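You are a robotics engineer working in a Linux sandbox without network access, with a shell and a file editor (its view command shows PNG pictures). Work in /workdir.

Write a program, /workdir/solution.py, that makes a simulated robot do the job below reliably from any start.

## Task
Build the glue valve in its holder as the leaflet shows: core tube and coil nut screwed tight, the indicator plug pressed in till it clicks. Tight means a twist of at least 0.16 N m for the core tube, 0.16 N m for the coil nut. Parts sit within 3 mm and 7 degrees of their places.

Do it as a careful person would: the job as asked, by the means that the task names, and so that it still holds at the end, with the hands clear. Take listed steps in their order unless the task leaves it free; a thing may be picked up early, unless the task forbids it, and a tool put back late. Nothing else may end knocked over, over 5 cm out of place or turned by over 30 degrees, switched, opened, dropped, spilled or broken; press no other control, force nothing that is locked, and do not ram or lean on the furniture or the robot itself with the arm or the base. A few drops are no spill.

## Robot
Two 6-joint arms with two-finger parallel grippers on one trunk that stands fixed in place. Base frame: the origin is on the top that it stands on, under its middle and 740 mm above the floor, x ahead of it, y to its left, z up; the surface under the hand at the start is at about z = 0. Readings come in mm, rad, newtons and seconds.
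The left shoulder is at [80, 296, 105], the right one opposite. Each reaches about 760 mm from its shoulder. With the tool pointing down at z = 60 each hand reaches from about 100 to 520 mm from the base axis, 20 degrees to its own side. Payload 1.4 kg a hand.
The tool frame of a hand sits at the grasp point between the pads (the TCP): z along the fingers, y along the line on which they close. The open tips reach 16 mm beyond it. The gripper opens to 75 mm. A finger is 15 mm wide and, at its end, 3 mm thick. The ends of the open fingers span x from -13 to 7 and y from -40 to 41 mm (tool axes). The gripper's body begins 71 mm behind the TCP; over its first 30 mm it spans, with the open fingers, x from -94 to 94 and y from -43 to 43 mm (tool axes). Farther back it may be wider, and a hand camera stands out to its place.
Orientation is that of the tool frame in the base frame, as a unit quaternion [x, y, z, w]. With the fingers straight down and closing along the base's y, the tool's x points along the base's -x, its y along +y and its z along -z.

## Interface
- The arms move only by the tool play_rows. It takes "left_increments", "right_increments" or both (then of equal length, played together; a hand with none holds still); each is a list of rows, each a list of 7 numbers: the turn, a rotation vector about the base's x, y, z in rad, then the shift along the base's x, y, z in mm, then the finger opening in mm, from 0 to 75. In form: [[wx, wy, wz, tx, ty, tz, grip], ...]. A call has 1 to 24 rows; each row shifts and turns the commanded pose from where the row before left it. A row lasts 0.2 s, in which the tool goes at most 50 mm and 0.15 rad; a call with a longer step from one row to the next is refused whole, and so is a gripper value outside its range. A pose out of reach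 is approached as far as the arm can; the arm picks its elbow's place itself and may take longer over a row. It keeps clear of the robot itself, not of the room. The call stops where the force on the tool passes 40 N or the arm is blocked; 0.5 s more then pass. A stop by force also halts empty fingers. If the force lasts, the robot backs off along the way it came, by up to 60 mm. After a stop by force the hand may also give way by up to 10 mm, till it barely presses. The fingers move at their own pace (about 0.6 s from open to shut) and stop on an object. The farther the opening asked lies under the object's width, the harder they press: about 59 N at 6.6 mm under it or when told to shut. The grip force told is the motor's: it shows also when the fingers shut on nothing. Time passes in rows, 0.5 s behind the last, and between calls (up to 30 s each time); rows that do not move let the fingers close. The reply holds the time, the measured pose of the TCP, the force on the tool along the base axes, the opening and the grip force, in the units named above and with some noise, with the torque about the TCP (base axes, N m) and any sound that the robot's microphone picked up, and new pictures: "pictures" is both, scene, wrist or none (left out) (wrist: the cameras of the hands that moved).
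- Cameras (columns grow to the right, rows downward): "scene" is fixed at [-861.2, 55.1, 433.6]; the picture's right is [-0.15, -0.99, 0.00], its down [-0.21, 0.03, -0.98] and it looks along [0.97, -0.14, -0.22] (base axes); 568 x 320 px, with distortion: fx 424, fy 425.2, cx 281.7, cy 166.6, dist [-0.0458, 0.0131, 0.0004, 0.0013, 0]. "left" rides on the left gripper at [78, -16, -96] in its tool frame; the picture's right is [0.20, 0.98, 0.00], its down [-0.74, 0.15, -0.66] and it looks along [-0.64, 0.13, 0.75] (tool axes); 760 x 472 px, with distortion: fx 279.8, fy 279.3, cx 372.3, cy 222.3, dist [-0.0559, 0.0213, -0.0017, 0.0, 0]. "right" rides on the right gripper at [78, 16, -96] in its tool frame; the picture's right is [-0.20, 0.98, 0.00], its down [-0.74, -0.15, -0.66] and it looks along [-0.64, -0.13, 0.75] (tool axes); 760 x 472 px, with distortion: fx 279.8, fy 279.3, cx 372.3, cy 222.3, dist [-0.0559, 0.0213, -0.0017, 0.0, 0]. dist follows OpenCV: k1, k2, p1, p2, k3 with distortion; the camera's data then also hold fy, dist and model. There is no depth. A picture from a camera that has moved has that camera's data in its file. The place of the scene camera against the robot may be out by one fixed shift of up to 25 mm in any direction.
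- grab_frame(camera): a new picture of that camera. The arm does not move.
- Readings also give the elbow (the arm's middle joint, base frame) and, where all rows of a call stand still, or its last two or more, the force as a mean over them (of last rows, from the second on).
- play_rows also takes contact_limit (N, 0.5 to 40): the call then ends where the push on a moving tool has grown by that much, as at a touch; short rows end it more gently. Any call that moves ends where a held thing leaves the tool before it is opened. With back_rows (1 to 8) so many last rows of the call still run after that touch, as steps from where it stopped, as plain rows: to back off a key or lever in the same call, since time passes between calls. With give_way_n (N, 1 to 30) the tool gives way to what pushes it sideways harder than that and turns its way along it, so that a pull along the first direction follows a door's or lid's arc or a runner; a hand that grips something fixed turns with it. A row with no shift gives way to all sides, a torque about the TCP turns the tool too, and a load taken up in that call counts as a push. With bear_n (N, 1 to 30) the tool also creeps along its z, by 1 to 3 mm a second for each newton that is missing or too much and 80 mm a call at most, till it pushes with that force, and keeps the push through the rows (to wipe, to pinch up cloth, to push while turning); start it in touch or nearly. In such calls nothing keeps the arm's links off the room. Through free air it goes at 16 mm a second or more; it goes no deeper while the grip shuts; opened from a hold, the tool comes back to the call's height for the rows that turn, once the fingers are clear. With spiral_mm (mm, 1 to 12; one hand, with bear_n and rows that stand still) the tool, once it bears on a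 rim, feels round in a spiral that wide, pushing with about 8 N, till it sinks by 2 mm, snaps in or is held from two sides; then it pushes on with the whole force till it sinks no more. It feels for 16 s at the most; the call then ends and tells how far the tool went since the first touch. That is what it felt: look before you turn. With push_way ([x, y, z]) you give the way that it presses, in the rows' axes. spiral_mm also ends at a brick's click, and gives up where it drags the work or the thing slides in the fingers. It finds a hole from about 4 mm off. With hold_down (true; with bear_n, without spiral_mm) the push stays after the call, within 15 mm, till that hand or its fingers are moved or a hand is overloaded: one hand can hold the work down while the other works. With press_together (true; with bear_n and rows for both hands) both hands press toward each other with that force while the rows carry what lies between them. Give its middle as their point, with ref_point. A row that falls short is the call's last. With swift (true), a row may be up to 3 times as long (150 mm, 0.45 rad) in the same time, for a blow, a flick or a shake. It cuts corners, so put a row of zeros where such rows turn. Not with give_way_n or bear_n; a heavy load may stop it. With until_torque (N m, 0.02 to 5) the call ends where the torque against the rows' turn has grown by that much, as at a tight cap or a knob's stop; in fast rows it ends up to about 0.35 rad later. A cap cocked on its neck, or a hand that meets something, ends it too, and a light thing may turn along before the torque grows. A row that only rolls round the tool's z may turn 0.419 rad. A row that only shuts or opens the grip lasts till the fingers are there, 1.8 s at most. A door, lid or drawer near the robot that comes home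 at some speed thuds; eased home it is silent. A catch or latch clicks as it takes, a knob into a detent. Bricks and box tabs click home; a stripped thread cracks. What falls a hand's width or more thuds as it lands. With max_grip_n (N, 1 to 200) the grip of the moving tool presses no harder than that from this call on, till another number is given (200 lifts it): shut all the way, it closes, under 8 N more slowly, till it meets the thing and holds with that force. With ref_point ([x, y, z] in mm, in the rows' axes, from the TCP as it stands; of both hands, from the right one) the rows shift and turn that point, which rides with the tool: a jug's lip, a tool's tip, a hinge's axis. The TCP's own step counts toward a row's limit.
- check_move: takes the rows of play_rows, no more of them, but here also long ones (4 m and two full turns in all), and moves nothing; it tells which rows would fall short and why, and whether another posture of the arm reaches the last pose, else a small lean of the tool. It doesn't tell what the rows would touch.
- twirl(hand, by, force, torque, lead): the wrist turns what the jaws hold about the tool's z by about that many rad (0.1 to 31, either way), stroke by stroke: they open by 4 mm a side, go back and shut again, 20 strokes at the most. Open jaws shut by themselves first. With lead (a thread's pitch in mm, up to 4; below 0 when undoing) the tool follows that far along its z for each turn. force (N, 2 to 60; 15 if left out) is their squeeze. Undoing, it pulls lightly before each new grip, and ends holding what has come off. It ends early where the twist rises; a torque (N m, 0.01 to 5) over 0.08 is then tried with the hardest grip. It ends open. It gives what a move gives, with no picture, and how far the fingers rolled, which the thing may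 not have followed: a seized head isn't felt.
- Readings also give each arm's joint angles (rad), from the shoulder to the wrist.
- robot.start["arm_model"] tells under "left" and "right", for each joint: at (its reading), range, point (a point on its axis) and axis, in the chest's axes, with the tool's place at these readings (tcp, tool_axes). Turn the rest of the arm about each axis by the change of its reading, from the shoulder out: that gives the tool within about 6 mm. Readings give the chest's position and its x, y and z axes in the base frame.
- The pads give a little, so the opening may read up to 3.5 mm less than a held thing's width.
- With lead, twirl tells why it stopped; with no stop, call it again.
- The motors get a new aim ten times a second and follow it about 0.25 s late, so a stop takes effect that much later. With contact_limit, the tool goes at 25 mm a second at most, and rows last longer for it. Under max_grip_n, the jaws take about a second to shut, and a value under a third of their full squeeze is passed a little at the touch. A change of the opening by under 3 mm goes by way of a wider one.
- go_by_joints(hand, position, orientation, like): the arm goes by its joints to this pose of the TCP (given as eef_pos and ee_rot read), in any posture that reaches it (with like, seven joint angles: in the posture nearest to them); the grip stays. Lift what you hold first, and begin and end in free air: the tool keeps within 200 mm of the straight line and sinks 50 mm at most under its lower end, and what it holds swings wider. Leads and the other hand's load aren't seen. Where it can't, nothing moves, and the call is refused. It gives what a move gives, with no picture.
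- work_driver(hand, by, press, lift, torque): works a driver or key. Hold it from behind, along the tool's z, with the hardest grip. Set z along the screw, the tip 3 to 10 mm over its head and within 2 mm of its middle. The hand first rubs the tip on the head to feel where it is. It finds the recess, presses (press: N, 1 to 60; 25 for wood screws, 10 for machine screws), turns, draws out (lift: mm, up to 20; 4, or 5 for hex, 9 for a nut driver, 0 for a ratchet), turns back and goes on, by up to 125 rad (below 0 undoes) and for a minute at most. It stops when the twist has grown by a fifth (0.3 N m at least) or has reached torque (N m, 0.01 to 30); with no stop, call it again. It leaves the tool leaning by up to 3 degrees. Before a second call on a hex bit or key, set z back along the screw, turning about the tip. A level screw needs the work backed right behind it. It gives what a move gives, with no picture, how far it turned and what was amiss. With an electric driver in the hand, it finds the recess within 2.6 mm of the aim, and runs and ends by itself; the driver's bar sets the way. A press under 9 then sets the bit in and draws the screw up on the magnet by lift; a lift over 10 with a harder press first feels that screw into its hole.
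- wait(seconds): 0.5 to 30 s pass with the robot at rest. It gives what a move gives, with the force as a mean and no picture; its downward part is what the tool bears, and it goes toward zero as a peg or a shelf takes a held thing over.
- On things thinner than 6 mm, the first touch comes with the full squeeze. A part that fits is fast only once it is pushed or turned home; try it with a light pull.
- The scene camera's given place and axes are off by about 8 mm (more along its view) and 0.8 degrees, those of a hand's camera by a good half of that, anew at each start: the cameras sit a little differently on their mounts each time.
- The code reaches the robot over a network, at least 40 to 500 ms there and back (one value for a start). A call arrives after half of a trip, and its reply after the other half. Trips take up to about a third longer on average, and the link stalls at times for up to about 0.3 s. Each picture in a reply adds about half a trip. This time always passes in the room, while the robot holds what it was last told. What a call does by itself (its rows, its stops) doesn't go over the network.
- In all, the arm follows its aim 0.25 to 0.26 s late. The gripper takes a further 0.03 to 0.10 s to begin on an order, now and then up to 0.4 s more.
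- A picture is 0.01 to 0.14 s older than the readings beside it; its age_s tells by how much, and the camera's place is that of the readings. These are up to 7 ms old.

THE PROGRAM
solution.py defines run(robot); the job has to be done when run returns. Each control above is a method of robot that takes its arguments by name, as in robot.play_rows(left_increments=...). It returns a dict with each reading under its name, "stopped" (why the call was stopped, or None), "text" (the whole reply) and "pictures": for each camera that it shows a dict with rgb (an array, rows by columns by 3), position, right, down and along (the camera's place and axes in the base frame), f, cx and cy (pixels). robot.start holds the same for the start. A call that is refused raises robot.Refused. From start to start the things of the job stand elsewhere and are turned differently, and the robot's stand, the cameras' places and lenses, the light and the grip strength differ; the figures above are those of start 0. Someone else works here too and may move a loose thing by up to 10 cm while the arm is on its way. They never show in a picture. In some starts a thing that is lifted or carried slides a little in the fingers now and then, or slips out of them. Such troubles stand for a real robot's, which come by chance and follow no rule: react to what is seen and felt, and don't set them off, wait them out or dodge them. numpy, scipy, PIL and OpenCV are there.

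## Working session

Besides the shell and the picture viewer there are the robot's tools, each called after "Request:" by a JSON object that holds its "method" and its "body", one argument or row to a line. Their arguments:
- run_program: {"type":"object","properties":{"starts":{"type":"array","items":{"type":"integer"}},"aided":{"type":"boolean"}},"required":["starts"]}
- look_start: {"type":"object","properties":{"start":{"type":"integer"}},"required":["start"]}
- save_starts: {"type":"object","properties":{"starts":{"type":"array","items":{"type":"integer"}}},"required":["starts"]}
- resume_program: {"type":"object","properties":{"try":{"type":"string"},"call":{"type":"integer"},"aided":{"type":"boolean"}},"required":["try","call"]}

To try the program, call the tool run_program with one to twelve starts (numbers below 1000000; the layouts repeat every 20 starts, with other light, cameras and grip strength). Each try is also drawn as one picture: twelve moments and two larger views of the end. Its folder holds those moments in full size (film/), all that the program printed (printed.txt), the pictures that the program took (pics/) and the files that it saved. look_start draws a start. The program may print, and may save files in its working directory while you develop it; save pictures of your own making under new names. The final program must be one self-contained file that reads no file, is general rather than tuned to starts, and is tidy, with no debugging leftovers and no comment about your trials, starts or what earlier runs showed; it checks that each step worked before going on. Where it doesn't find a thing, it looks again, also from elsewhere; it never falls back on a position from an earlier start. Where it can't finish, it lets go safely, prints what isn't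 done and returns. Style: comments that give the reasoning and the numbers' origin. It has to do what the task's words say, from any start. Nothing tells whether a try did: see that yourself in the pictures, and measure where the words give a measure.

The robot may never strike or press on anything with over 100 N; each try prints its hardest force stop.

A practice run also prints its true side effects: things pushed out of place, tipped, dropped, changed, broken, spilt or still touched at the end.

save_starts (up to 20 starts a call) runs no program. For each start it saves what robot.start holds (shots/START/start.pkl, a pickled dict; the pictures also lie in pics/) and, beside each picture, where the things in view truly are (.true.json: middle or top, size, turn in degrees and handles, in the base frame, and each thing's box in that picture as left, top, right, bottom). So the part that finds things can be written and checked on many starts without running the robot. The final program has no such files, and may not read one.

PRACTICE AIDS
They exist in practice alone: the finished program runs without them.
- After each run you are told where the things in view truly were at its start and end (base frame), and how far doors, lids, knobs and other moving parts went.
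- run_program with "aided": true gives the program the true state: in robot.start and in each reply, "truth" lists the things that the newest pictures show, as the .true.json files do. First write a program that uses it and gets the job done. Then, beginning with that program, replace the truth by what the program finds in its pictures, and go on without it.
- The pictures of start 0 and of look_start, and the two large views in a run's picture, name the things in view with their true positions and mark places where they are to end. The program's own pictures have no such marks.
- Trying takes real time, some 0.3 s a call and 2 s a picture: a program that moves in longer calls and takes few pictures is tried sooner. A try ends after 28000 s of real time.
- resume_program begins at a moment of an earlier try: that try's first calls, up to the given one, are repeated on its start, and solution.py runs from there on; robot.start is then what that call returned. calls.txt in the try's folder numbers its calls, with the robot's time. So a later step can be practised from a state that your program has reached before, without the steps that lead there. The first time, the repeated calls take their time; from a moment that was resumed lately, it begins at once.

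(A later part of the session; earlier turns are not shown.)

Request:
{"method": "run_program", "body": {
  "starts": [66,69,41,42,47,51,54,55,56,58],
  "aided": true
}}

```text
start 66: the program ran to its end; ended at 813 s after 398 calls; force stops 0; side effects: none; picture: runs/039_start66/film.png
truly, at the start (base frame, mm): valve body middle [173.0, 39.0, 18.0], turned -73.0 degrees; brass nozzle middle [375.0, 27.0, 17.0], turned 2.0 degrees; armature needle middle [458.0, -165.0, 11.0], turned 67.0 degrees; return spring middle [283.0, 75.0, 33.0], turned -33.0 degrees; round coil middle [450.0, -386.0, 18.0], turned -156.0 degrees; core tube middle [223.0, -165.0, 33.0], turned 152.0 degrees; coil nut middle [304.0, -65.0, 8.0], turned 9.0 degrees; indicator plug middle [320.0, 50.0, 39.0], turned -33.0 degrees; shim carton middle [304.0, 375.0, 26.0], turned -45.0 degrees; valve parts block middle [265.0, 87.0, 15.0], turned -33.0 degrees; leaflet middle [546.0, 57.0, 133.0], turned -46.0 degrees
truly, at the end (base frame, mm): valve body middle [390.0, -142.0, 44.0], turned -45.0 degrees; brass nozzle middle [348.0, 34.0, 7.0], turned -31.0 degrees; armature needle middle [458.0, -165.0, 11.0], turned 67.0 degrees; return spring middle [283.0, 75.0, 33.0], turned -33.0 degrees; round coil middle [450.0, -386.0, 18.0], turned -156.0 degrees; core tube middle [223.0, -165.0, 33.0], turned 152.0 degrees; coil nut middle [304.0, -65.0, 8.0], turned 9.0 degrees; indicator plug middle [320.0, 50.0, 39.0], turned -33.0 degrees; shim carton middle [304.0, 375.0, 26.0], turned -45.0 degrees; valve parts block middle [265.0, 87.0, 15.0], turned -33.0 degrees; leaflet middle [546.0, 57.0, 133.0], turned -46.0 degrees
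@63 DROP body [159.  48.  27.]
@66 body: the right arm stopped: the body slipped out
@143 DROP nozzle [348.  53.  73.]
@146 nozzle: the right arm stopped: the nozzle slipped out
@163 plan nozzle 29.7 left lean -90.0 at [346.  52.   6.] [242.   4.   6.]
@167 nozzle: the nozzle is not seen where it was
@185 plan nozzle 29.9 right lean -90.0 at [347.  52.   6.] [ 378. -270.    6.]
@197 nozzle: the nozzle is not seen where it was
@214 plan nozzle 30.6 left lean -90.0 at [347.  52.   6.] [238.   0.   6.]
@218 nozzle: the nozzle is not seen where it was
@231 plan nozzle 31.1 right lean -90.0 at [347.  52.   6.] [ 381. -286.    6.]
@242 nozzle: the nozzle is not seen where it was
@259 plan nozzle 31.6 left lean -90.0 at [347.  52.   6.] [238.   0.   6.]
@263 nozzle: the nozzle is not seen where it was
@276 plan nozzle 31.9 right lean -90.0 at [347.  52.   6.] [ 360. -297.    6.]
@287 nozzle: the nozzle is not seen where it was
@304 plan nozzle 32.4 left lean -90.0 at [348.  51.   6.] [238.   0.   6.]
@308 nozzle: the nozzle is not seen where it was
@321 plan nozzle 32.9 right lean -90.0 at [347.  51.   6.] [ 360. -297.    6.]
@331 nozzle: the nozzle is not seen where it was
@348 plan nozzle 33.4 left lean -90.0 at [348.  51.   6.] [238.   0.   6.]
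@352 nozzle: the nozzle is not seen where it was
@365 plan nozzle 33.9 right lean -90.0 at [347.  52.   6.] [ 360. -297.    6.]
@375 nozzle: the nozzle is not seen where it was
@392 plan nozzle 34.4 left lean -90.0 at [347.  51.   6.] [238.   0.   6.]
@396 nozzle: the nozzle is not seen where it was
@396 Not done: nozzle, needle, spring, tube, coil, nut, plug (the nozzle is not in place)
@398 real 879 cpu 144 sim 812.6

start 69: the program ran to its end; ended at 1233 s after 681 calls; force stops 0; side effects: none; picture: runs/039_start69/film.png
truly, at the start (base frame, mm): valve body middle [548.0, 134.0, 18.0], turned 138.0 degrees; brass nozzle middle [347.0, -65.0, 17.0], turned -90.0 degrees; armature needle middle [430.0, -114.0, 8.0], turned 65.0 degrees; return spring middle [412.0, -6.0, 33.0], turned -81.0 degrees; round coil middle [457.0, -232.0, 18.0], turned -86.0 degrees; core tube middle [290.0, -235.0, 33.0], turned 51.0 degrees; coil nut middle [314.0, -2.0, 8.0], turned 46.0 degrees; indicator plug middle [418.0, -50.0, 39.0], turned -81.0 degrees; leaflet middle [607.0, -225.0, 133.0], turned -86.0 degrees; valve parts block middle [408.0, 15.0, 15.0], turned -81.0 degrees; shim carton middle [680.0, 250.0, 26.0], turned -90.0 degrees; grease tub middle [680.0, -500.0, 37.0], turned -90.0 degrees
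truly, at the end (base frame, mm): valve body middle [375.0, -177.0, 44.0], turned -91.0 degrees; round coil middle [475.0, -273.0, 16.0], turned -44.0 degrees; core tube middle [375.0, -170.0, 85.0], turned 46.0 degrees; coil nut middle [314.0, -2.0, 8.0], turned 46.0 degrees; indicator plug middle [418.0, -50.0, 39.0], turned -81.0 degrees; clogged element middle [365.0, -810.0, 32.0], turned -90.0 degrees
truly, parts that move: brown mailer right inner wall turns from 90 (shut) to 0 (open) degrees: 0 at the start, 0 to 0 on the way, 0 at the end
@44 plan body 8.1 left lean 23.0 at [556. 143.   0.] [260. -54.   0.]
@68 DROP body [556. 135.  26.]
@71 ! play_rows stopped in row 4 (left hand): the held thing left the tool; the commanded pose is now the measured one []
@72 body: the left arm stopped: the body slipped out
@77 plan body 9.3 left lean 23.0 at [559. 136.   0.] [ 271. -103.    0.]
@218 plan needle 14.6 right lean 98.0 at [424. -90.   8.] [199.  34.   6.]
@302 DROP spring [422.   6.  55.]
@305 spring: the right arm stopped: the spring slipped out
@564 The tube is tight: 0.36 N m.
@581 DROP coil [ 478. -252.   66.]
@584 coil: the right arm stopped: the coil slipped out
@594 coil: neither hand can take the coil where it is
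@598 coil: neither hand can take the coil where it is
@602 coil: neither hand can take the coil where it is
@614 coil: neither hand can take the coil where it is
@626 coil: neither hand can take the coil where it is
@634 coil: neither hand can take the coil where it is
@638 coil: neither hand can take the coil where it is
@650 coil: neither hand can take the coil where it is
@666 coil: neither hand can take the coil where it is
@674 coil: neither hand can take the coil where it is
@678 coil: neither hand can take the coil where it is
@678 Not done: coil, nut, plug (the coil is not in place)
@681 real 1366 cpu 218 sim 1233.2

start 41: the program ran to its end; ended at 2122 s after 1081 calls; force stops 0; side effects: none; picture: runs/039_start41/film.png
truly, at the start (base frame, mm): valve body middle [300.0, -29.0, 18.0], turned -7.0 degrees; brass nozzle middle [322.0, -193.0, 17.0], turned -150.0 degrees; armature needle middle [388.0, 204.0, 6.0], turned -157.0 degrees; return spring middle [444.0, -7.0, 33.0], turned -88.0 degrees; round coil middle [396.0, -423.0, 18.0], turned -64.0 degrees; core tube middle [267.0, 41.0, 33.0], turned 31.0 degrees; coil nut middle [270.0, -185.0, 8.0], turned -136.0 degrees; indicator plug middle [446.0, -51.0, 39.0], turned -88.0 degrees; leaflet middle [613.0, -111.0, 133.0], turned -93.0 degrees; shim carton middle [680.0, 250.0, 26.0], turned -90.0 degrees; valve parts block middle [443.0, 15.0, 15.0], turned -88.0 degrees
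truly, at the end (base frame, mm): valve body middle [375.0, -177.0, 44.0], turned -91.0 degrees; round coil middle [375.0, -157.0, 84.0], turned -90.0 degrees; core tube middle [375.0, -170.0, 85.0], turned -6.0 degrees; coil nut middle [375.0, -170.0, 111.0], turned -121.0 degrees; indicator plug middle [375.0, -137.0, 101.0], turned -91.0 degrees; clogged element middle [365.0, -810.0, 32.0], turned -90.0 degrees
truly, parts that move: brown mailer right inner wall turns from 90 (shut) to 0 (open) degrees: 0 at the start, 0 to 0 on the way, 0 at the end
@62 DROP body [296. -27.  29.]
@65 body: the right arm stopped: the body slipped out
@137 DROP nozzle [ 334. -194.   71.]
@140 nozzle: the right arm stopped: the nozzle slipped out
@149 plan nozzle 24.6 right lean -135.0 at [ 287. -213.   34.] [ 251. -323.    6.]
@196 nozzle: the nozzle is not seen where it was
@609 The tube is tight: 0.39 N m.
@676 DROP nut [ 275. -183.   30.]
@679 nut: the right arm stopped: the nut slipped out
@988 The nut is tight: 0.27 N m.
@1005 DROP plug [451. -49.  53.]
@1008 plug: the right arm stopped: the plug slipped out
@1060 ! play_rows None ['heard: snap']
@1078 The valve is built.
@1078 bod 26/0/-91 noz 14/0/-1 nee 38/1/96 spr 78/1/-105 tub 52/0/-6 coi 66/0/-90 nut 103/0/-121 plu 83/0/-91
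@1081 real 2031 cpu 138 sim 2121.4

start 42: the program ran to its end; ended at 1717 s after 984 calls; force stops 0; side effects: none; picture: runs/039_start42/film.png
truly, at the start (base frame, mm): valve body middle [281.0, 232.0, 18.0], turned -117.0 degrees; brass nozzle middle [377.0, 440.0, 17.0], turned 16.0 degrees; armature needle middle [316.0, 29.0, 6.0], turned 85.0 degrees; return spring middle [460.0, 344.0, 33.0], turned -99.0 degrees; round coil middle [408.0, -49.0, 18.0], turned 166.0 degrees; core tube middle [198.0, 145.0, 33.0], turned -53.0 degrees; coil nut middle [327.0, -13.0, 8.0], turned 8.0 degrees; indicator plug middle [453.0, 301.0, 39.0], turned -99.0 degrees; valve parts block middle [463.0, 366.0, 15.0], turned -99.0 degrees; clogged element middle [365.0, -510.0, 32.0], turned -90.0 degrees; leaflet middle [634.0, 130.0, 133.0], turned -90.0 degrees; grease tub middle [680.0, -200.0, 37.0], turned -90.0 degrees; shim carton middle [680.0, 550.0, 26.0], turned -90.0 degrees; filter cover middle [345.0, -710.0, 89.0], turned -90.0 degrees
truly, at the end (base frame, mm): valve body middle [375.0, 123.0, 44.0], turned -91.0 degrees; round coil middle [376.0, 143.0, 84.0], turned -94.0 degrees; core tube middle [375.0, 130.0, 85.0], turned -113.0 degrees; coil nut middle [375.0, 130.0, 111.0], turned -5.0 degrees; indicator plug middle [377.0, 162.0, 101.0], turned 85.0 degrees; clogged element middle [365.0, -510.0, 32.0], turned -90.0 degrees; filter cover middle [345.0, -710.0, 89.0], turned -90.0 degrees; valve parts block middle [463.0, 366.0, 15.0], turned -99.0 degrees
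@65 DROP body [299. 230.  70.]
@68 body: the left arm stopped: the body slipped out
@171 plan needle 13.0 right lean 90.0 at [298.  33.   6.] [263. -74.   6.]
@195 DROP needle [298.  32.  36.]
@198 needle: the right arm stopped: the needle slipped out
@208 plan needle 14.0 right lean 90.0 at [297.  32.   6.] [263. -74.   6.]
@501 The tube is tight: 0.43 N m.
@605 DROP nut [343.  -8.  68.]
@608 nut: the left arm stopped: the nut slipped out
@626 nut: the nut is not seen where it was
@909 The nut is tight: 0.28 N m.
@924 DROP plug [461. 302.  53.]
@927 plug: the left arm stopped: the plug slipped out
@966 ! play_rows None ['heard: snap']
@981 The valve is built.
@981 bod 26/0/-91 noz 14/0/-61 nee 38/1/121 spr 78/1/-131 tub 52/0/-113 coi 66/0/-94 nut 103/0/-5 plu 83/0/85
@984 real 1717 cpu 132 sim 1717.0

start 47: the program ran to its end; ended at 1390 s after 785 calls; force stops 0; side effects: none; picture: runs/039_start47/film.png
truly, at the start (base frame, mm): valve body middle [247.0, 127.0, 18.0], turned 86.0 degrees; brass nozzle middle [422.0, 357.0, 17.0], turned 100.0 degrees; armature needle middle [459.0, -52.0, 6.0], turned -138.0 degrees; return spring middle [435.0, 167.0, 33.0], turned -54.0 degrees; round coil middle [407.0, -135.0, 18.0], turned -24.0 degrees; core tube middle [262.0, 36.0, 33.0], turned -157.0 degrees; coil nut middle [482.0, 54.0, 8.0], turned -162.0 degrees; indicator plug middle [461.0, 131.0, 39.0], turned -54.0 degrees; valve parts block middle [422.0, 185.0, 15.0], turned -54.0 degrees; grease tub middle [680.0, -300.0, 37.0], turned -90.0 degrees; clogged element middle [365.0, -610.0, 32.0], turned -90.0 degrees; shim carton middle [680.0, 450.0, 26.0], turned -90.0 degrees; leaflet middle [634.0, 30.0, 133.0], turned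 -90.0 degrees
truly, at the end (base frame, mm): valve body middle [375.0, 23.0, 44.0], turned -91.0 degrees; round coil middle [375.0, 44.0, 84.0], turned -90.0 degrees; core tube middle [375.0, 30.0, 85.0], turned -163.0 degrees; coil nut middle [495.0, 6.0, 8.0], turned -75.0 degrees; indicator plug middle [461.0, 131.0, 39.0], turned -54.0 degrees; clogged element middle [365.0, -610.0, 32.0], turned -90.0 degrees; valve parts block middle [423.0, 185.0, 15.0], turned -54.0 degrees; filter cover middle [345.0, -810.0, 89.0], turned -90.0 degrees
@44 plan body 7.5 right lean 8.0 at [236. 122.   0.] [247. -67.   0.]
@198 plan needle 13.7 right lean 90.0 at [468. -60.   6.] [235. -95.   6.]
@216 DROP needle [472. -60.  39.]
@219 needle: the right arm stopped: the needle slipped out
@230 plan needle 14.1 right lean -90.0 at [470. -61.   6.] [272. -86.   6.]
@237 needle: the needle is not seen where it was
@246 plan needle 15.4 right lean 75.0 at [ 525. -102.    6.] [235. -95.   6.]
@337 DROP spring [424. 175.  54.]
@340 spring: the left arm stopped: the spring slipped out
@413 DROP tube [250.  22.  68.]
@416 tube: the left arm stopped: the tube slipped out
@631 The tube is tight: 0.35 N m.
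@710 DROP nut [457.  33.  62.]
@713 nut: the left arm stopped: the nut slipped out
@722 nut: neither hand can bring the nut into the valve
@726 nut: neither hand can bring the nut into the valve
@730 nut: neither hand can bring the nut into the valve
@734 nut: neither hand can bring the nut into the valve
@738 nut: neither hand can bring the nut into the valve
@742 nut: neither hand can bring the nut into the valve
@746 nut: neither hand can bring the nut into the valve
@750 nut: neither hand can bring the nut into the valve
@754 nut: neither hand can bring the nut into the valve
@769 nut: the nut is not seen where it was
@782 nut: neither hand can bring the nut into the valve
@782 Not done: nut, plug (the nut is not in place)
@785 real 1489 cpu 199 sim 1390.0

start 51: the program ran to its end; ended at 522 s after 220 calls; force stops 0; side effects: none; picture: runs/039_start51/film.png
truly, at the start (base frame, mm): valve body middle [543.0, 145.0, 18.0], turned 22.0 degrees; brass nozzle middle [256.0, -30.0, 17.0], turned -95.0 degrees; armature needle middle [247.0, -158.0, 6.0], turned 97.0 degrees; return spring middle [448.0, -5.0, 33.0], turned -75.0 degrees; round coil middle [478.0, -227.0, 18.0], turned -50.0 degrees; core tube middle [341.0, -344.0, 33.0], turned -14.0 degrees; coil nut middle [455.0, -292.0, 8.0], turned -6.0 degrees; indicator plug middle [459.0, -48.0, 39.0], turned -75.0 degrees; leaflet middle [634.0, -170.0, 133.0], turned -90.0 degrees; valve parts block middle [443.0, 16.0, 15.0], turned -75.0 degrees; shim carton middle [680.0, 250.0, 26.0], turned -90.0 degrees
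truly, at the end (base frame, mm): valve body middle [375.0, -177.0, 44.0], turned -91.0 degrees; brass nozzle middle [223.0, -7.0, 17.0], turned -158.0 degrees; armature needle middle [247.0, -158.0, 6.0], turned 97.0 degrees; round coil middle [478.0, -227.0, 18.0], turned -50.0 degrees; core tube middle [341.0, -344.0, 33.0], turned -14.0 degrees; coil nut middle [455.0, -292.0, 8.0], turned -6.0 degrees; exchange valve middle [295.0, 720.0, 23.0], turned -90.0 degrees; clogged element middle [365.0, -810.0, 32.0], turned -90.0 degrees
truly, parts that move: brown mailer right inner wall turns from 90 (shut) to 0 (open) degrees: 0 at the start, 0 to 0 on the way, 0 at the end
@44 plan body 7.8 left lean 15.0 at [535. 146.  -0.] [208. -78.   0.]
@163 DROP nozzle [253. -27.  31.]
@166 nozzle: the right arm stopped: the nozzle slipped out
@177 nozzle: neither hand can bring the nozzle into the valve
@181 nozzle: neither hand can bring the nozzle into the valve
@185 nozzle: neither hand can bring the nozzle into the valve
@189 nozzle: neither hand can bring the nozzle into the valve
@193 nozzle: neither hand can bring the nozzle into the valve
@197 nozzle: neither hand can bring the nozzle into the valve
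@201 nozzle: neither hand can bring the nozzle into the valve
@205 nozzle: neither hand can bring the nozzle into the valve
@209 nozzle: neither hand can bring the nozzle into the valve
@213 nozzle: neither hand can bring the nozzle into the valve
@217 nozzle: neither hand can bring the nozzle into the valve
@217 Not done: nozzle, needle, spring, tube, coil, nut, plug (the nozzle is not in place)
@220 real 665 cpu 103 sim 522.3

start 54: the program ran to its end; ended at 509 s after 212 calls; force stops 0; side effects: none; picture: runs/039_start54/film.png
truly, at the start (base frame, mm): valve body middle [414.0, -214.0, 18.0], turned -35.0 degrees; brass nozzle middle [487.0, 179.0, 17.0], turned 61.0 degrees; armature needle middle [568.0, 155.0, 6.0], turned -140.0 degrees; return spring middle [336.0, 119.0, 33.0], turned -105.0 degrees; round coil middle [160.0, -101.0, 18.0], turned 118.0 degrees; core tube middle [316.0, -177.0, 33.0], turned -67.0 degrees; coil nut middle [261.0, -22.0, 8.0], turned 74.0 degrees; indicator plug middle [325.0, 77.0, 39.0], turned -105.0 degrees; valve parts block middle [341.0, 141.0, 15.0], turned -105.0 degrees; leaflet middle [622.0, -118.0, 133.0], turned -92.0 degrees; shim carton middle [680.0, 350.0, 26.0], turned -90.0 degrees; grease tub middle [680.0, -400.0, 37.0], turned -90.0 degrees; clogged element middle [365.0, -710.0, 32.0], turned -90.0 degrees
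truly, at the end (base frame, mm): valve body middle [375.0, -77.0, 44.0], turned -90.0 degrees; brass nozzle middle [449.0, 190.0, 17.0], turned 85.0 degrees; armature needle middle [568.0, 155.0, 6.0], turned -140.0 degrees; return spring middle [336.0, 119.0, 33.0], turned -105.0 degrees; round coil middle [160.0, -101.0, 18.0], turned 118.0 degrees; core tube middle [316.0, -177.0, 33.0], turned -67.0 degrees; coil nut middle [261.0, -22.0, 8.0], turned 74.0 degrees; indicator plug middle [325.0, 77.0, 39.0], turned -105.0 degrees; clogged element middle [365.0, -710.0, 32.0], turned -90.0 degrees; valve parts block middle [341.0, 141.0, 15.0], turned -105.0 degrees; exchange valve middle [295.0, 820.0, 23.0], turned -90.0 degrees
@44 plan body 7.3 right lean 0.0 at [ 398. -217.   -0.] [ 247. -320.    0.]
@148 DROP nozzle [486. 172.  30.]
@151 nozzle: the left arm stopped: the nozzle slipped out
@161 nozzle: neither hand can bring the nozzle into the valve
@165 nozzle: neither hand can bring the nozzle into the valve
@169 nozzle: neither hand can bring the nozzle into the valve
@174 nozzle: neither hand can bring the nozzle into the valve
@179 nozzle: neither hand can bring the nozzle into the valve
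@184 nozzle: neither hand can bring the nozzle into the valve
@189 nozzle: neither hand can bring the nozzle into the valve
@194 nozzle: neither hand can bring the nozzle into the valve
@199 nozzle: neither hand can bring the nozzle into the valve
@204 nozzle: neither hand can bring the nozzle into the valve
@209 nozzle: neither hand can bring the nozzle into the valve
@209 Not done: nozzle, needle, spring, tube, coil, nut, plug (the nozzle is not in place)
@212 real 637 cpu 110 sim 508.5

start 55: the program ran to its end; ended at 2424 s after 1226 calls; force stops 0; side effects: none; picture: runs/039_start55/film.png
truly, at the start (base frame, mm): valve body middle [473.0, 92.0, 18.0], turned -57.0 degrees; brass nozzle middle [485.0, 174.0, 17.0], turned -168.0 degrees; armature needle middle [224.0, -30.0, 6.0], turned 79.0 degrees; return spring middle [394.0, 191.0, 33.0], turned -84.0 degrees; round coil middle [129.0, -122.0, 18.0], turned -160.0 degrees; core tube middle [398.0, -227.0, 33.0], turned -77.0 degrees; coil nut middle [476.0, -55.0, 8.0], turned 17.0 degrees; indicator plug middle [398.0, 148.0, 39.0], turned -84.0 degrees; valve parts block middle [391.0, 213.0, 15.0], turned -84.0 degrees; grease tub middle [680.0, -300.0, 37.0], turned -90.0 degrees; clogged element middle [365.0, -610.0, 32.0], turned -90.0 degrees; shim carton middle [680.0, 450.0, 26.0], turned -90.0 degrees; leaflet middle [626.0, -3.0, 133.0], turned -92.0 degrees
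truly, at the end (base frame, mm): valve body middle [375.0, 23.0, 44.0], turned -91.0 degrees; round coil middle [375.0, 43.0, 84.0], turned -91.0 degrees; core tube middle [375.0, 30.0, 85.0], turned 133.0 degrees; coil nut middle [375.0, 30.0, 111.0], turned -76.0 degrees; indicator plug middle [375.0, 63.0, 101.0], turned -91.0 degrees; clogged element middle [365.0, -610.0, 32.0], turned -90.0 degrees; valve parts block middle [391.0, 213.0, 15.0], turned -84.0 degrees; filter cover middle [345.0, -810.0, 89.0], turned -90.0 degrees
@149 DROP nozzle [489. 166.  30.]
@152 nozzle: the left arm stopped: the nozzle slipped out
@162 plan nozzle 13.7 left lean -90.0 at [489. 169.   6.] [265.  36.   6.]
@321 DROP spring [408. 200.  94.]
@324 spring: the left arm stopped: the spring slipped out
@389 DROP tube [ 391. -236.   28.]
@394 tube: the tube is not seen where it was
@673 ! play_rows stopped in row 4 (right hand): the held thing left the tool; the commanded pose is now the measured one []
@674 tube: the right arm stopped: stopped in row 4 (right hand): the held thing left the tool; the commanded pose is now the measured one
@732 The tube is tight: 0.38 N m.
@734 coil: no free way for the right arm
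@802 DROP nut [473. -65.  29.]
@805 nut: the right arm stopped: the nut slipped out
@1166 The nut is tight: 0.27 N m.
@1208 ! play_rows None ['heard: snap']
@1223 The valve is built.
@1223 bod 26/0/-91 noz 14/0/-23 nee 38/1/141 spr 78/1/149 tub 52/0/133 coi 66/0/-91 nut 103/0/-76 plu 83/0/-91
@1226 real 2275 cpu 152 sim 2423.5

start 56: the program ran to its end; ended at 562 s after 218 calls; force stops 0; side effects: none; picture: runs/039_start56/film.png
truly, at the start (base frame, mm): valve body middle [437.0, -12.0, 18.0], turned 34.0 degrees; brass nozzle middle [210.0, 220.0, 17.0], turned 152.0 degrees; armature needle middle [375.0, -85.0, 6.0], turned 179.0 degrees; return spring middle [389.0, 223.0, 33.0], turned -72.0 degrees; round coil middle [174.0, -147.0, 18.0], turned 169.0 degrees; core tube middle [322.0, -77.0, 33.0], turned -43.0 degrees; coil nut middle [250.0, 134.0, 8.0], turned -86.0 degrees; indicator plug middle [403.0, 181.0, 39.0], turned -72.0 degrees; valve parts block middle [383.0, 244.0, 15.0], turned -72.0 degrees; grease tub middle [630.0, -300.0, 37.0], turned -90.0 degrees; shim carton middle [630.0, 450.0, 26.0], turned -90.0 degrees; leaflet middle [584.0, 30.0, 133.0], turned -90.0 degrees; clogged element middle [315.0, -610.0, 32.0], turned -90.0 degrees
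truly, at the end (base frame, mm): brass nozzle middle [206.0, 260.0, 17.0], turned -140.0 degrees; return spring middle [389.0, 223.0, 33.0], turned -72.0 degrees; core tube middle [322.0, -77.0, 33.0], turned -43.0 degrees; coil nut middle [250.0, 134.0, 8.0], turned -86.0 degrees; indicator plug middle [403.0, 181.0, 39.0], turned -72.0 degrees; clogged element middle [315.0, -610.0, 32.0], turned -90.0 degrees; valve parts block middle [383.0, 244.0, 15.0], turned -72.0 degrees; filter cover middle [295.0, -810.0, 89.0], turned -90.0 degrees
@44 plan body 7.5 right lean 8.0 at [429. -27.   0.] [199.  69.   0.]
@62 DROP body [432. -23.  28.]
@65 body: the right arm stopped: the body slipped out
@71 plan body 8.5 left lean -7.0 at [433. -22.  -0.] [243. 294.   0.]
@106 ! play_rows None ["left hand out of reach, approached as far as the arm can: row 16 (row 16: the arm would meet the robot's body; short by 3.0 mm and 0.122 rad)"]
@107 body: the left arm stopped: it fell short of its aim
@161 DROP nozzle [214. 218.  31.]
@164 nozzle: the left arm stopped: the nozzle slipped out
@176 nozzle: neither hand can bring the nozzle into the valve
@180 nozzle: neither hand can bring the nozzle into the valve
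@184 nozzle: neither hand can bring the nozzle into the valve
@188 nozzle: neither hand can bring the nozzle into the valve
@192 nozzle: neither hand can bring the nozzle into the valve
@196 nozzle: neither hand can bring the nozzle into the valve
@200 nozzle: neither hand can bring the nozzle into the valve
@204 nozzle: neither hand can bring the nozzle into the valve
@208 nozzle: neither hand can bring the nozzle into the valve
@212 nozzle: neither hand can bring the nozzle into the valve
@216 nozzle: neither hand can bring the nozzle into the valve
@216 Not done: nozzle, needle, spring, tube, coil, nut, plug (the nozzle is not in place)
@218 real 707 cpu 140 sim 561.4

start 58: the program ran to its end; ended at 697 s after 349 calls; force stops 0; side effects: none; picture: runs/039_start58/film.png
truly, at the start (base frame, mm): valve body middle [264.0, 373.0, 18.0], turned 178.0 degrees; brass nozzle middle [343.0, 267.0, 17.0], turned 86.0 degrees; armature needle middle [408.0, -2.0, 6.0], turned 31.0 degrees; return spring middle [391.0, 371.0, 33.0], turned -76.0 degrees; round coil middle [537.0, -117.0, 18.0], turned -43.0 degrees; core tube middle [243.0, 178.0, 33.0], turned 84.0 degrees; coil nut middle [218.0, 102.0, 8.0], turned -107.0 degrees; indicator plug middle [401.0, 329.0, 39.0], turned -76.0 degrees; valve parts block middle [385.0, 393.0, 15.0], turned -76.0 degrees; clogged element middle [365.0, -510.0, 32.0], turned -90.0 degrees; leaflet middle [601.0, 162.0, 133.0], turned -89.0 degrees; grease tub middle [680.0, -200.0, 37.0], turned -90.0 degrees; shim carton middle [680.0, 550.0, 26.0], turned -90.0 degrees; filter cover middle [345.0, -710.0, 89.0], turned -90.0 degrees
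truly, at the end (base frame, mm): valve body middle [375.0, 123.0, 44.0], turned -90.0 degrees; round coil middle [537.0, -117.0, 18.0], turned -43.0 degrees; core tube middle [375.0, 130.0, 88.0], turned 74.0 degrees; coil nut middle [218.0, 102.0, 8.0], turned -107.0 degrees; indicator plug middle [401.0, 329.0, 39.0], turned -76.0 degrees; clogged element middle [365.0, -510.0, 32.0], turned -90.0 degrees; valve parts block middle [385.0, 393.0, 15.0], turned -76.0 degrees; filter cover middle [345.0, -710.0, 89.0], turned -90.0 degrees
@190 DROP spring [396. 363.  55.]
@193 spring: the left arm stopped: the spring slipped out
@264 DROP tube [241. 176.  29.]
@296 tube: no free way for the left arm
@301 tube: no free way for the left arm
@306 tube: no free way for the left arm
@311 tube: no free way for the left arm
@316 tube: no free way for the left arm
@321 tube: no free way for the left arm
@326 tube: no free way for the left arm
@331 tube: no free way for the left arm
@336 tube: no free way for the left arm
@341 tube: no free way for the left arm
@346 tube: no free way for the left arm
@346 Not done: tube, coil, nut, plug (the tube is not in place)
@349 real 817 cpu 104 sim 696.8
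```

```bash
cd /workdir; ls; wc -l src/*.py; cat b.sh; cat mk.py
```

```text
a1.py
a10.py
a11.py
a12.py
a13.py
a14.py
a15.py
a16.py
a17.py
a18.py
a2.py
a3.py
a4.py
a5.py
a6.py
a7.py
a8.py
a9.py
b.sh
dev
ed.py
ld.py
lib.py
m.sh
mk.py
mont.py
obs.py
off.py
pics
rp.py
runs
shapes.py
shots
solution.py
src
start0
t1.py
t10.py
t11.py
t2.py
t3.py
t4.py
t5.py
t6.py
t7.py
t8.py
t9.py
tab.py
trace.txt
u1.py
u10.py
u11.py
u12.py
u13.py
u14.py
u15.py
u16.py
u2.py
u3.py
u4.py
u5.py
u6.py
u7.py
u8.py
u9.py
v
w1.py
w2.py
w3.py
w4.py
w5.py
w6.py
w7.py
w8.py
w9.py
x1.py
x2.py
x3.py
x4.py
x5.py
x6.py
y1.py
y2.py
y3.py
y4.py
y5.py
y6.py
y7.py
z1.py
z2.py
z3.py
z4.py
z5.py
z6.py
z7.py
z8.py
   102 src/a_head.py
   115 src/b_solids.py
    88 src/c_models.py
   152 src/d_view.py
    76 src/e_links.py
   141 src/f_belief.py
   264 src/g_world.py
   175 src/h_find.py
    71 src/i_room.py
   186 src/j_motion.py
   213 src/k_plan.py
   173 src/l_handle.py
   283 src/m_build.py
   141 src/n_task.py
  2180 total
cd /workdir; python3 mk.py dev/log.py dev/common.py dev/${1:-e2}.py
import glob,sys
def source(skip=()):
    return ''.join(open(f).read() for f in sorted(glob.glob('/workdir/src/[a-z]_*.py')) if f.split('/')[-1][0] not in skip)
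if __name__=='__main__':
    s=source()
    for f in sys.argv[1:]: s+='\n\n'+open(f).read()
    compile(s,'solution.py','exec'); open('/workdir/solution.py','w').write(s); print(s.count('\n'),'lines')
```

```bash
cd /workdir; cat src/a_head.py src/b_solids.py src/c_models.py
```

```text
"""Build the glue valve in its holder with two soft arms and their hand cameras.

Units are mm, rad and N; a pose is a 4 x 4 matrix; a small change of a pose is a
shift of its origin followed by a rotation vector (six numbers).
"""
import collections
import contextlib
import functools
import itertools

import cv2
import numpy as np
from scipy.spatial import ConvexHull

HANDS = ('right', 'left')
DEG = np.pi / 180
X, Y, Z = np.eye(3)


class Trouble(Exception):
    """A step did not work out; the text says what was seen or felt."""


class NotFound(Trouble):
    """A whole search has not shown a thing."""


# ---------------------------------------------------------------- poses

def skew(v):
    return np.cross(np.eye(3), np.asarray(v, float)[..., None, :])


def rot(v):
    """Rotation matrix of a rotation vector, or of a stack of them."""
    K = skew(v)
    a = np.linalg.norm(v, axis=-1)[..., None, None]
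    return np.eye(3) + np.sinc(a / np.pi) * K + np.sinc(a / 2 / np.pi) ** 2 / 2 * K @ K


def rotvec(T):
    return cv2.Rodrigues(np.ascontiguousarray(T[:3, :3]))[0].ravel()


def pose(p=(0, 0, 0), R=np.eye(3)):
    T = np.zeros(np.broadcast_shapes(np.shape(p)[:-1], R.shape[:-2]) + (4, 4))
    T[..., :3, :3], T[..., :3, 3], T[..., 3, 3] = R, p, 1
    return T


def turn(axis, degrees):
    return pose(R=rot(np.multiply.outer(np.radians(degrees), axis)))


def inv(T):
    return np.linalg.inv(T)


def apply(T, points):
    return np.asarray(points, float) @ T[:3, :3].T + T[:3, 3]


def norm(v):
    return np.linalg.norm(v, axis=-1)


def unit(v):
    return v / np.maximum(norm(v), 1e-12)[..., None]


def nudge(T, change):
    return pose(T[:3, 3] + change[:3], rot(change[3:]) @ T[:3, :3])


def change_to(T, start):
    """The change that nudges `start` to T."""
    return np.r_[T[:3, 3] - start[:3, 3], rotvec(T[:3, :3] @ start[:3, :3].T)]


def carry(lever):
    """Maps the change of a pose to that of a point fixed to it, `lever` away."""
    M = np.eye(6)
    M[:3, 3:] = -skew(lever)
    return M


def twice(T):
    """Turns both halves of a change by the rotation of T."""
    return np.kron(np.eye(2), T[:3, :3])


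def spread(mm, degrees):
    """Covariance of a pose from standard deviations (one number or three each)."""
    return np.diag(np.r_[np.ones(3) * mm, np.ones(3) * degrees * DEG] ** 2)


def heading(v):
    return np.degrees(np.arctan2(v[1], v[0]))


def angle_between(u, v):
    return np.degrees(np.arccos(np.clip(unit(u) @ unit(v), -1, 1)))


# ---------------------------------------------------------------- solids
# A model is a list of solids. Each solid tells the edges that an eye sees of it,
# where rays hit it, and how far points are from it.

class Lathe:
    """A turned solid: (radius, height) points, up the outside and then inward."""

    def __init__(self, paint, profile, T=np.eye(4), mute=()):
        self.paint, self.profile, self.T, self.back = paint, np.array(profile, float), T, inv(T)
        self.rings = [p for i, p in enumerate(self.profile) if p[0] > .5 and i not in mute]
        (r0, z0), (r1, z1) = self.profile[:-1].T, self.profile[1:].T
        self.bands = np.array([r0, z0, r1, z1])
        self.walls = self.bands[:, z1 > z0] if (z1 > z0).any() else self.bands
        self.corners = apply(T, [(r * np.cos(a), r * np.sin(a), z) for r, z in profile for a in np.radians(range(0, 360, 30))])

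    def edges(self, eye, gap):
        eye = apply(self.back, eye)
        points, ways = [np.zeros((0, 3))], [np.zeros((0, 3))]
        for r, z in self.rings:
            a = np.linspace(0, 2 * np.pi, max(8, int(2 * np.pi * r / gap)), endpoint=False)
            points.append(np.c_[r * np.cos(a), r * np.sin(a), z + 0 * a])
            ways.append(np.c_[-np.sin(a), np.cos(a), 0 * a])
        for r0, z0, r1, z1 in self.walls.T:
            if z1 - z0 < .9:
                continue
            # A cone's outline lies where its tangent plane passes through the eye.
            c = (r0 + (r1 - r0) * (eye[2] - z0) / (z1 - z0)) / max(norm(eye[:2]), 1e-6)
            for a in np.arctan2(eye[1], eye[0]) + np.arccos(c) * np.array([1, -1]) if abs(c) < 1 else ():
                out = np.array([np.cos(a), np.sin(a), 0])
                add_line(points, ways, r0 * out + z0 * Z, r1 * out + z1 * Z, gap)
        return apply(self.T, np.vstack(points)), np.vstack(ways) @ self.T[:3, :3].T

    def hit(self, eye, rays):
        e, d = apply(self.back, eye), rays @ self.T[:3, :3]
        r0, z0, r1, z1 = self.bands[:, :, None]
        rise = np.where(z1 == z0, 1e-3, z1 - z0)
        slope = (r1 - r0) / rise
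        u, w = r0 + slope * (e[2] - z0), slope * d[:, 2]
        a, b, c = d[:, 0] ** 2 + d[:, 1] ** 2 - w * w, d[:, :2] @ e[:2] - u * w, e[:2] @ e[:2] - u * u
        with np.errstate(all='ignore'):
            t = (np.sqrt(b * b - a * c) * [[[1]], [[-1]]] - b) / a
            share = (e[2] + t * d[:, 2] - z0) / rise
            return np.where((share >= 0) & (share <= 1) & (t > 0), t, np.inf).min((0, 1))

    def distance(self, points):
        p = apply(self.back, points)
        r0, z0, r1, z1 = self.walls[:, :, None]
        aside, along = norm(p[:, :2]) - np.maximum(r0, r1), np.maximum(z0 - p[:, 2], p[:, 2] - z1)
        outside = np.hypot(np.maximum(aside, 0), np.maximum(along, 0))
        return (outside + np.minimum(np.maximum(aside, along), 0)).min(0)


class Hull:
    """A convex solid. `lines` is 'all', 'outline' or None: the edges that show."""

    def __init__(self, paint, corners, lines='all'):
        self.paint, self.corners, self.lines = paint, np.array(corners, float), lines
        hull = ConvexHull(self.corners)
        self.faces = hull.equations
        self.creases = sorted(
            (*sorted(np.delete(corner_ids, k)), f, g)
            for f, (corner_ids, beside) in enumerate(zip(hull.simplices, hull.neighbors))
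            for k, g in enumerate(beside) if g > f and self.faces[f, :3] @ self.faces[g, :3] < .9999)

    def edges(self, eye, gap):
        points, ways = [np.zeros((0, 3))], [np.zeros((0, 3))]
        front = self.faces @ np.r_[eye, 1] > 0
        for i, j, f, g in self.creases if self.lines else ():
            if front[f] != front[g] or front[f] and self.lines == 'all':
                add_line(points, ways, self.corners[i], self.corners[j], gap)
        return np.vstack(points), np.vstack(ways)

    def hit(self, eye, rays):
        rate = rays @ self.faces[:, :3].T
        t = -(self.faces @ np.r_[eye, 1]) / np.where(rate == 0, 1e-12, rate)
        enter, leave = np.where(rate < 0, t, -np.inf).max(1), np.where(rate >= 0, t, np.inf).min(1)
        return np.where((enter < leave) & (enter > 0), enter, np.inf)

    def distance(self, points):
        return (points @ self.faces[:, :3].T + self.faces[:, 3]).max(1)


def add_line(points, ways, a, b, gap):
    n = int(norm(b - a) / gap + .5)
    points.append(a + np.outer((np.arange(n) + .5) / max(n, 1), b - a))
    ways.append(np.tile(unit(b - a), (n, 1)))


def box(paint, x, y, z, lines='all'):
    return Hull(paint, list(itertools.product(x, y, z)), lines)


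def corners_of(model):
    return np.vstack([solid.corners for solid in model])


def cast(placed, eye, rays):
    """How far each ray gets among (model, pose) pairs, and the paint that it meets (0: none)."""
    reach, paint = np.full(len(rays), np.inf), np.zeros(len(rays), np.uint8)
    for model, T in placed:
        e, d = apply(inv(T), eye), rays @ T[:3, :3]
        corners = corners_of(model)
        middle = (corners.min(0) + corners.max(0)) / 2 - e
        near = np.flatnonzero(middle @ middle - (d @ middle) ** 2 < norm(corners - e - middle).max() ** 2)
        for solid in model if len(near) else ():
            far = solid.hit(e, d[near])
            first = far < reach[near]
            reach[near[first]], paint[near[first]] = far[first], solid.paint
    return reach, paint


def first_hit(placed, eye, rays):
    return cast(placed, eye, rays)[0]


# ---------------------------------------------------------------- the things' shapes
# Measured in close pictures. A part's origin is the middle of its lower end, z is its axis as
# it sits in the valve, and x points to the red inlet or the socket.

WOOD, BLUE, BRASS, GREY, BLACK, RED, HIDDEN = range(7)      # the paints that are told apart
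MIRROR = 7                          # polished walls, which show the wood or the ceiling


def holder_model(g=(62, 44, 27, 6.7, 24.5, 35.8, 18.9, 8.9, 52.2, 34.1, 7.1, 1.75, 6)):
    a, b, c, plate, floor, top, pocket, notch, bolt_x, bolt_y, washer, thick, hole = g
    model = [box(RED, (-a, a), (-b, b), (0, plate)),
             box(GREY, (-c, c), (-c, c), (plate, floor)),
             box(GREY, (-c, -pocket), (-c, c), (floor, top)),
             box(GREY, (-28, 28), (-39, -33.5), (plate, plate + .1), None),       # the lettering
             Lathe(BLACK, [(hole, floor + .1), (0, floor + .1)])]
    for s in (1, -1):
        model += [box(GREY, (-pocket, c), (s * pocket, s * c), (floor, top)),
                  box(GREY, (pocket, c), (s * notch, s * pocket), (floor, top))]
        for x in (bolt_x, -bolt_x):
            T = pose((x, s * bolt_y, plate))
            model += [Lathe(GREY, [(washer, 0), (washer, thick), (0, thick)], T, mute=(0,)),
                      Lathe(GREY, [(4.7, thick), (4.7, thick + 4), (0, thick + 4)], T, mute=(0, 1))]
    return model


PAD = np.array([2.3, 0, 10])        # the middle of a pad's end, in the tool frame


@functools.lru_cache(100)
def hand_model(opening):
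    """The fingers, their rail and the motor, in the tool frame."""
    model = [box(BLACK, (-72, -10), (-64, 64), (-84, -60), None),
             box(BLACK, (-78, -8), (-43, 43), (-130, -84), None)]
    for s in (1, -1):
        tip = [(7.2, 3.2, 16.2), (7.2, -.2, 16.2), (-2.7, -.5, 13.8), (-2.7, 2.6, 13.8)]
        knee = [(7.4, 6.2, -8), (7.4, 0, -8), (-21.6, -.3, -8), (-21.6, 3, -8)]
        root = [(7.4, 26, -58), (7.4, 3.5, -58), (-62, 1.4, -58), (-62, 10, -58)]
        model += [Hull(BLACK, (np.array(ends + knee) + Y * opening / 2) * [1, s, 1], 'outline')
                  for ends in (tip, root)]
    return model


def along_x(height):
    return pose((0, 0, height)) @ turn(Y, 90)


def band(paint, radius, low, high):
    return Lathe(paint, [(radius + .05, low), (radius + .05, high)])


MODELS = {
    'holder': holder_model(),
    'body': [box(BLUE, (-18, 18), (-18, 18), (0, 26)),
             Lathe(GREY, [(9.85, 26), (9.85, 35.7), (6.75, 35.7), (6.75, 26)], mute=(3,)),
             Lathe(BRASS, [(6.2, 18), (6.2, 28.8), (0, 28.8)], along_x(11)),
             Lathe(RED, [(4.5, 28.8), (4.5, 33), (0, 33)], along_x(11))],
    'nozzle': [Lathe(BRASS, [(0, 0), (.85, 0), (3.6, 8.3), (3.6, 20.5), (6.45, 20.8), (6.45, 34), (3.85, 34), (0, 26)],
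                     mute=(2, 3))],
    'needle': [Lathe(GREY, [(0, 0), (.6, 0), (1.1, 2), (1.1, 14.3), (6.3, 14.8), (6.3, 40), (2.9, 40), (2.9, 48), (0, 48)],
                     mute=(2, 3)),
               band(BLACK, 6.3, 30.1, 32.8)],
    'spring': [Lathe(GREY, [(6, 0), (6, 18), (4.4, 18), (4.4, 0)], mute=(0, 3))],
    'tube': [Lathe(MIRROR, [(0, 0), (15, 0), (15, 13)]),
             Lathe(GREY, [(15, 13), (14.5, 13.9), (9, 13.9)], mute=(0, 1)),
             Lathe(MIRROR, [(9, 13.9), (9, 48.7)], mute=(0,)),
             Lathe(GREY, [(9, 48.7), (7.9, 50.2), (4, 50.2), (4, 63.1), (2.9, 65), (0, 65)], mute=(0,))],
    'coil': [Lathe(BLACK, [(0, 0), (17.9, 0), (17.9, 35.8), (9.5, 35.8), (9.5, 0)], mute=(4,)),
             band(BRASS, 17.9, 27.6, 33.1), band(WOOD, 17.9, 2, 8.6),
             box(BLACK, (14, 44.8), (-10.9, 10.9), (6.3, 26)),
             box(BLACK, (24.8, 40.8), (-5.5, 5.5), (25, 26.05))],
    'nut': [Lathe(BRASS, [(0, 0), (10, 0), (10, 5.3), (13.1, 5.6), (13.1, 15), (12.3, 16), (4.6, 16), (4.6, 0)],
                  mute=(1, 2, 7))],
    'plug': [box(GREY, (-10.8, 10.8), (-8.9, 8.9), (9, 32.8)),
             Lathe(BRASS, [(3.2, 32.8), (3.2, 35), (0, 35)], mute=(1,)),
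             box(BLACK, (-7.5, 7.5), (-5, 5), (0, 9))],
    'rack': [box(BLACK, (-90, 90), (-26, 26), (0, 30))],
    'leaflet': [Hull(HIDDEN, [(x, y, z) for x in (-216, 216) for y, z in ((-98, 0), (40, 275), (96, 0))]),
                box(HIDDEN, (-2000, 2000), (100, 300), (0, 2000))],         # the wall behind it
}
# The mast and the arms' feet, as thick as the robot's own guard takes them (asked with check_move).
MOUNTS = [Lathe(HIDDEN, [(62, 0), (62, 130), (34, 150), (34, 900)]),
          *(Lathe(HIDDEN, [(76, 0), (76, 125), (0, 125)], pose((60, y, 0))) for y in (-300, 300)),
          *(box(HIDDEN, (22, 102), (y - 97, y + 97), (0, 8)) for y in (-300, 300))], np.eye(4)
PARTS = ('body', 'nozzle', 'needle', 'spring', 'tube', 'coil', 'nut', 'plug')     # the leaflet's order
ROUND = ('nozzle', 'needle', 'spring', 'tube', 'nut')
LOOSE = ('rack', 'plug', 'spring', 'body', 'coil', 'nut', 'nozzle', 'tube', 'needle')   # the easily mistaken last
```

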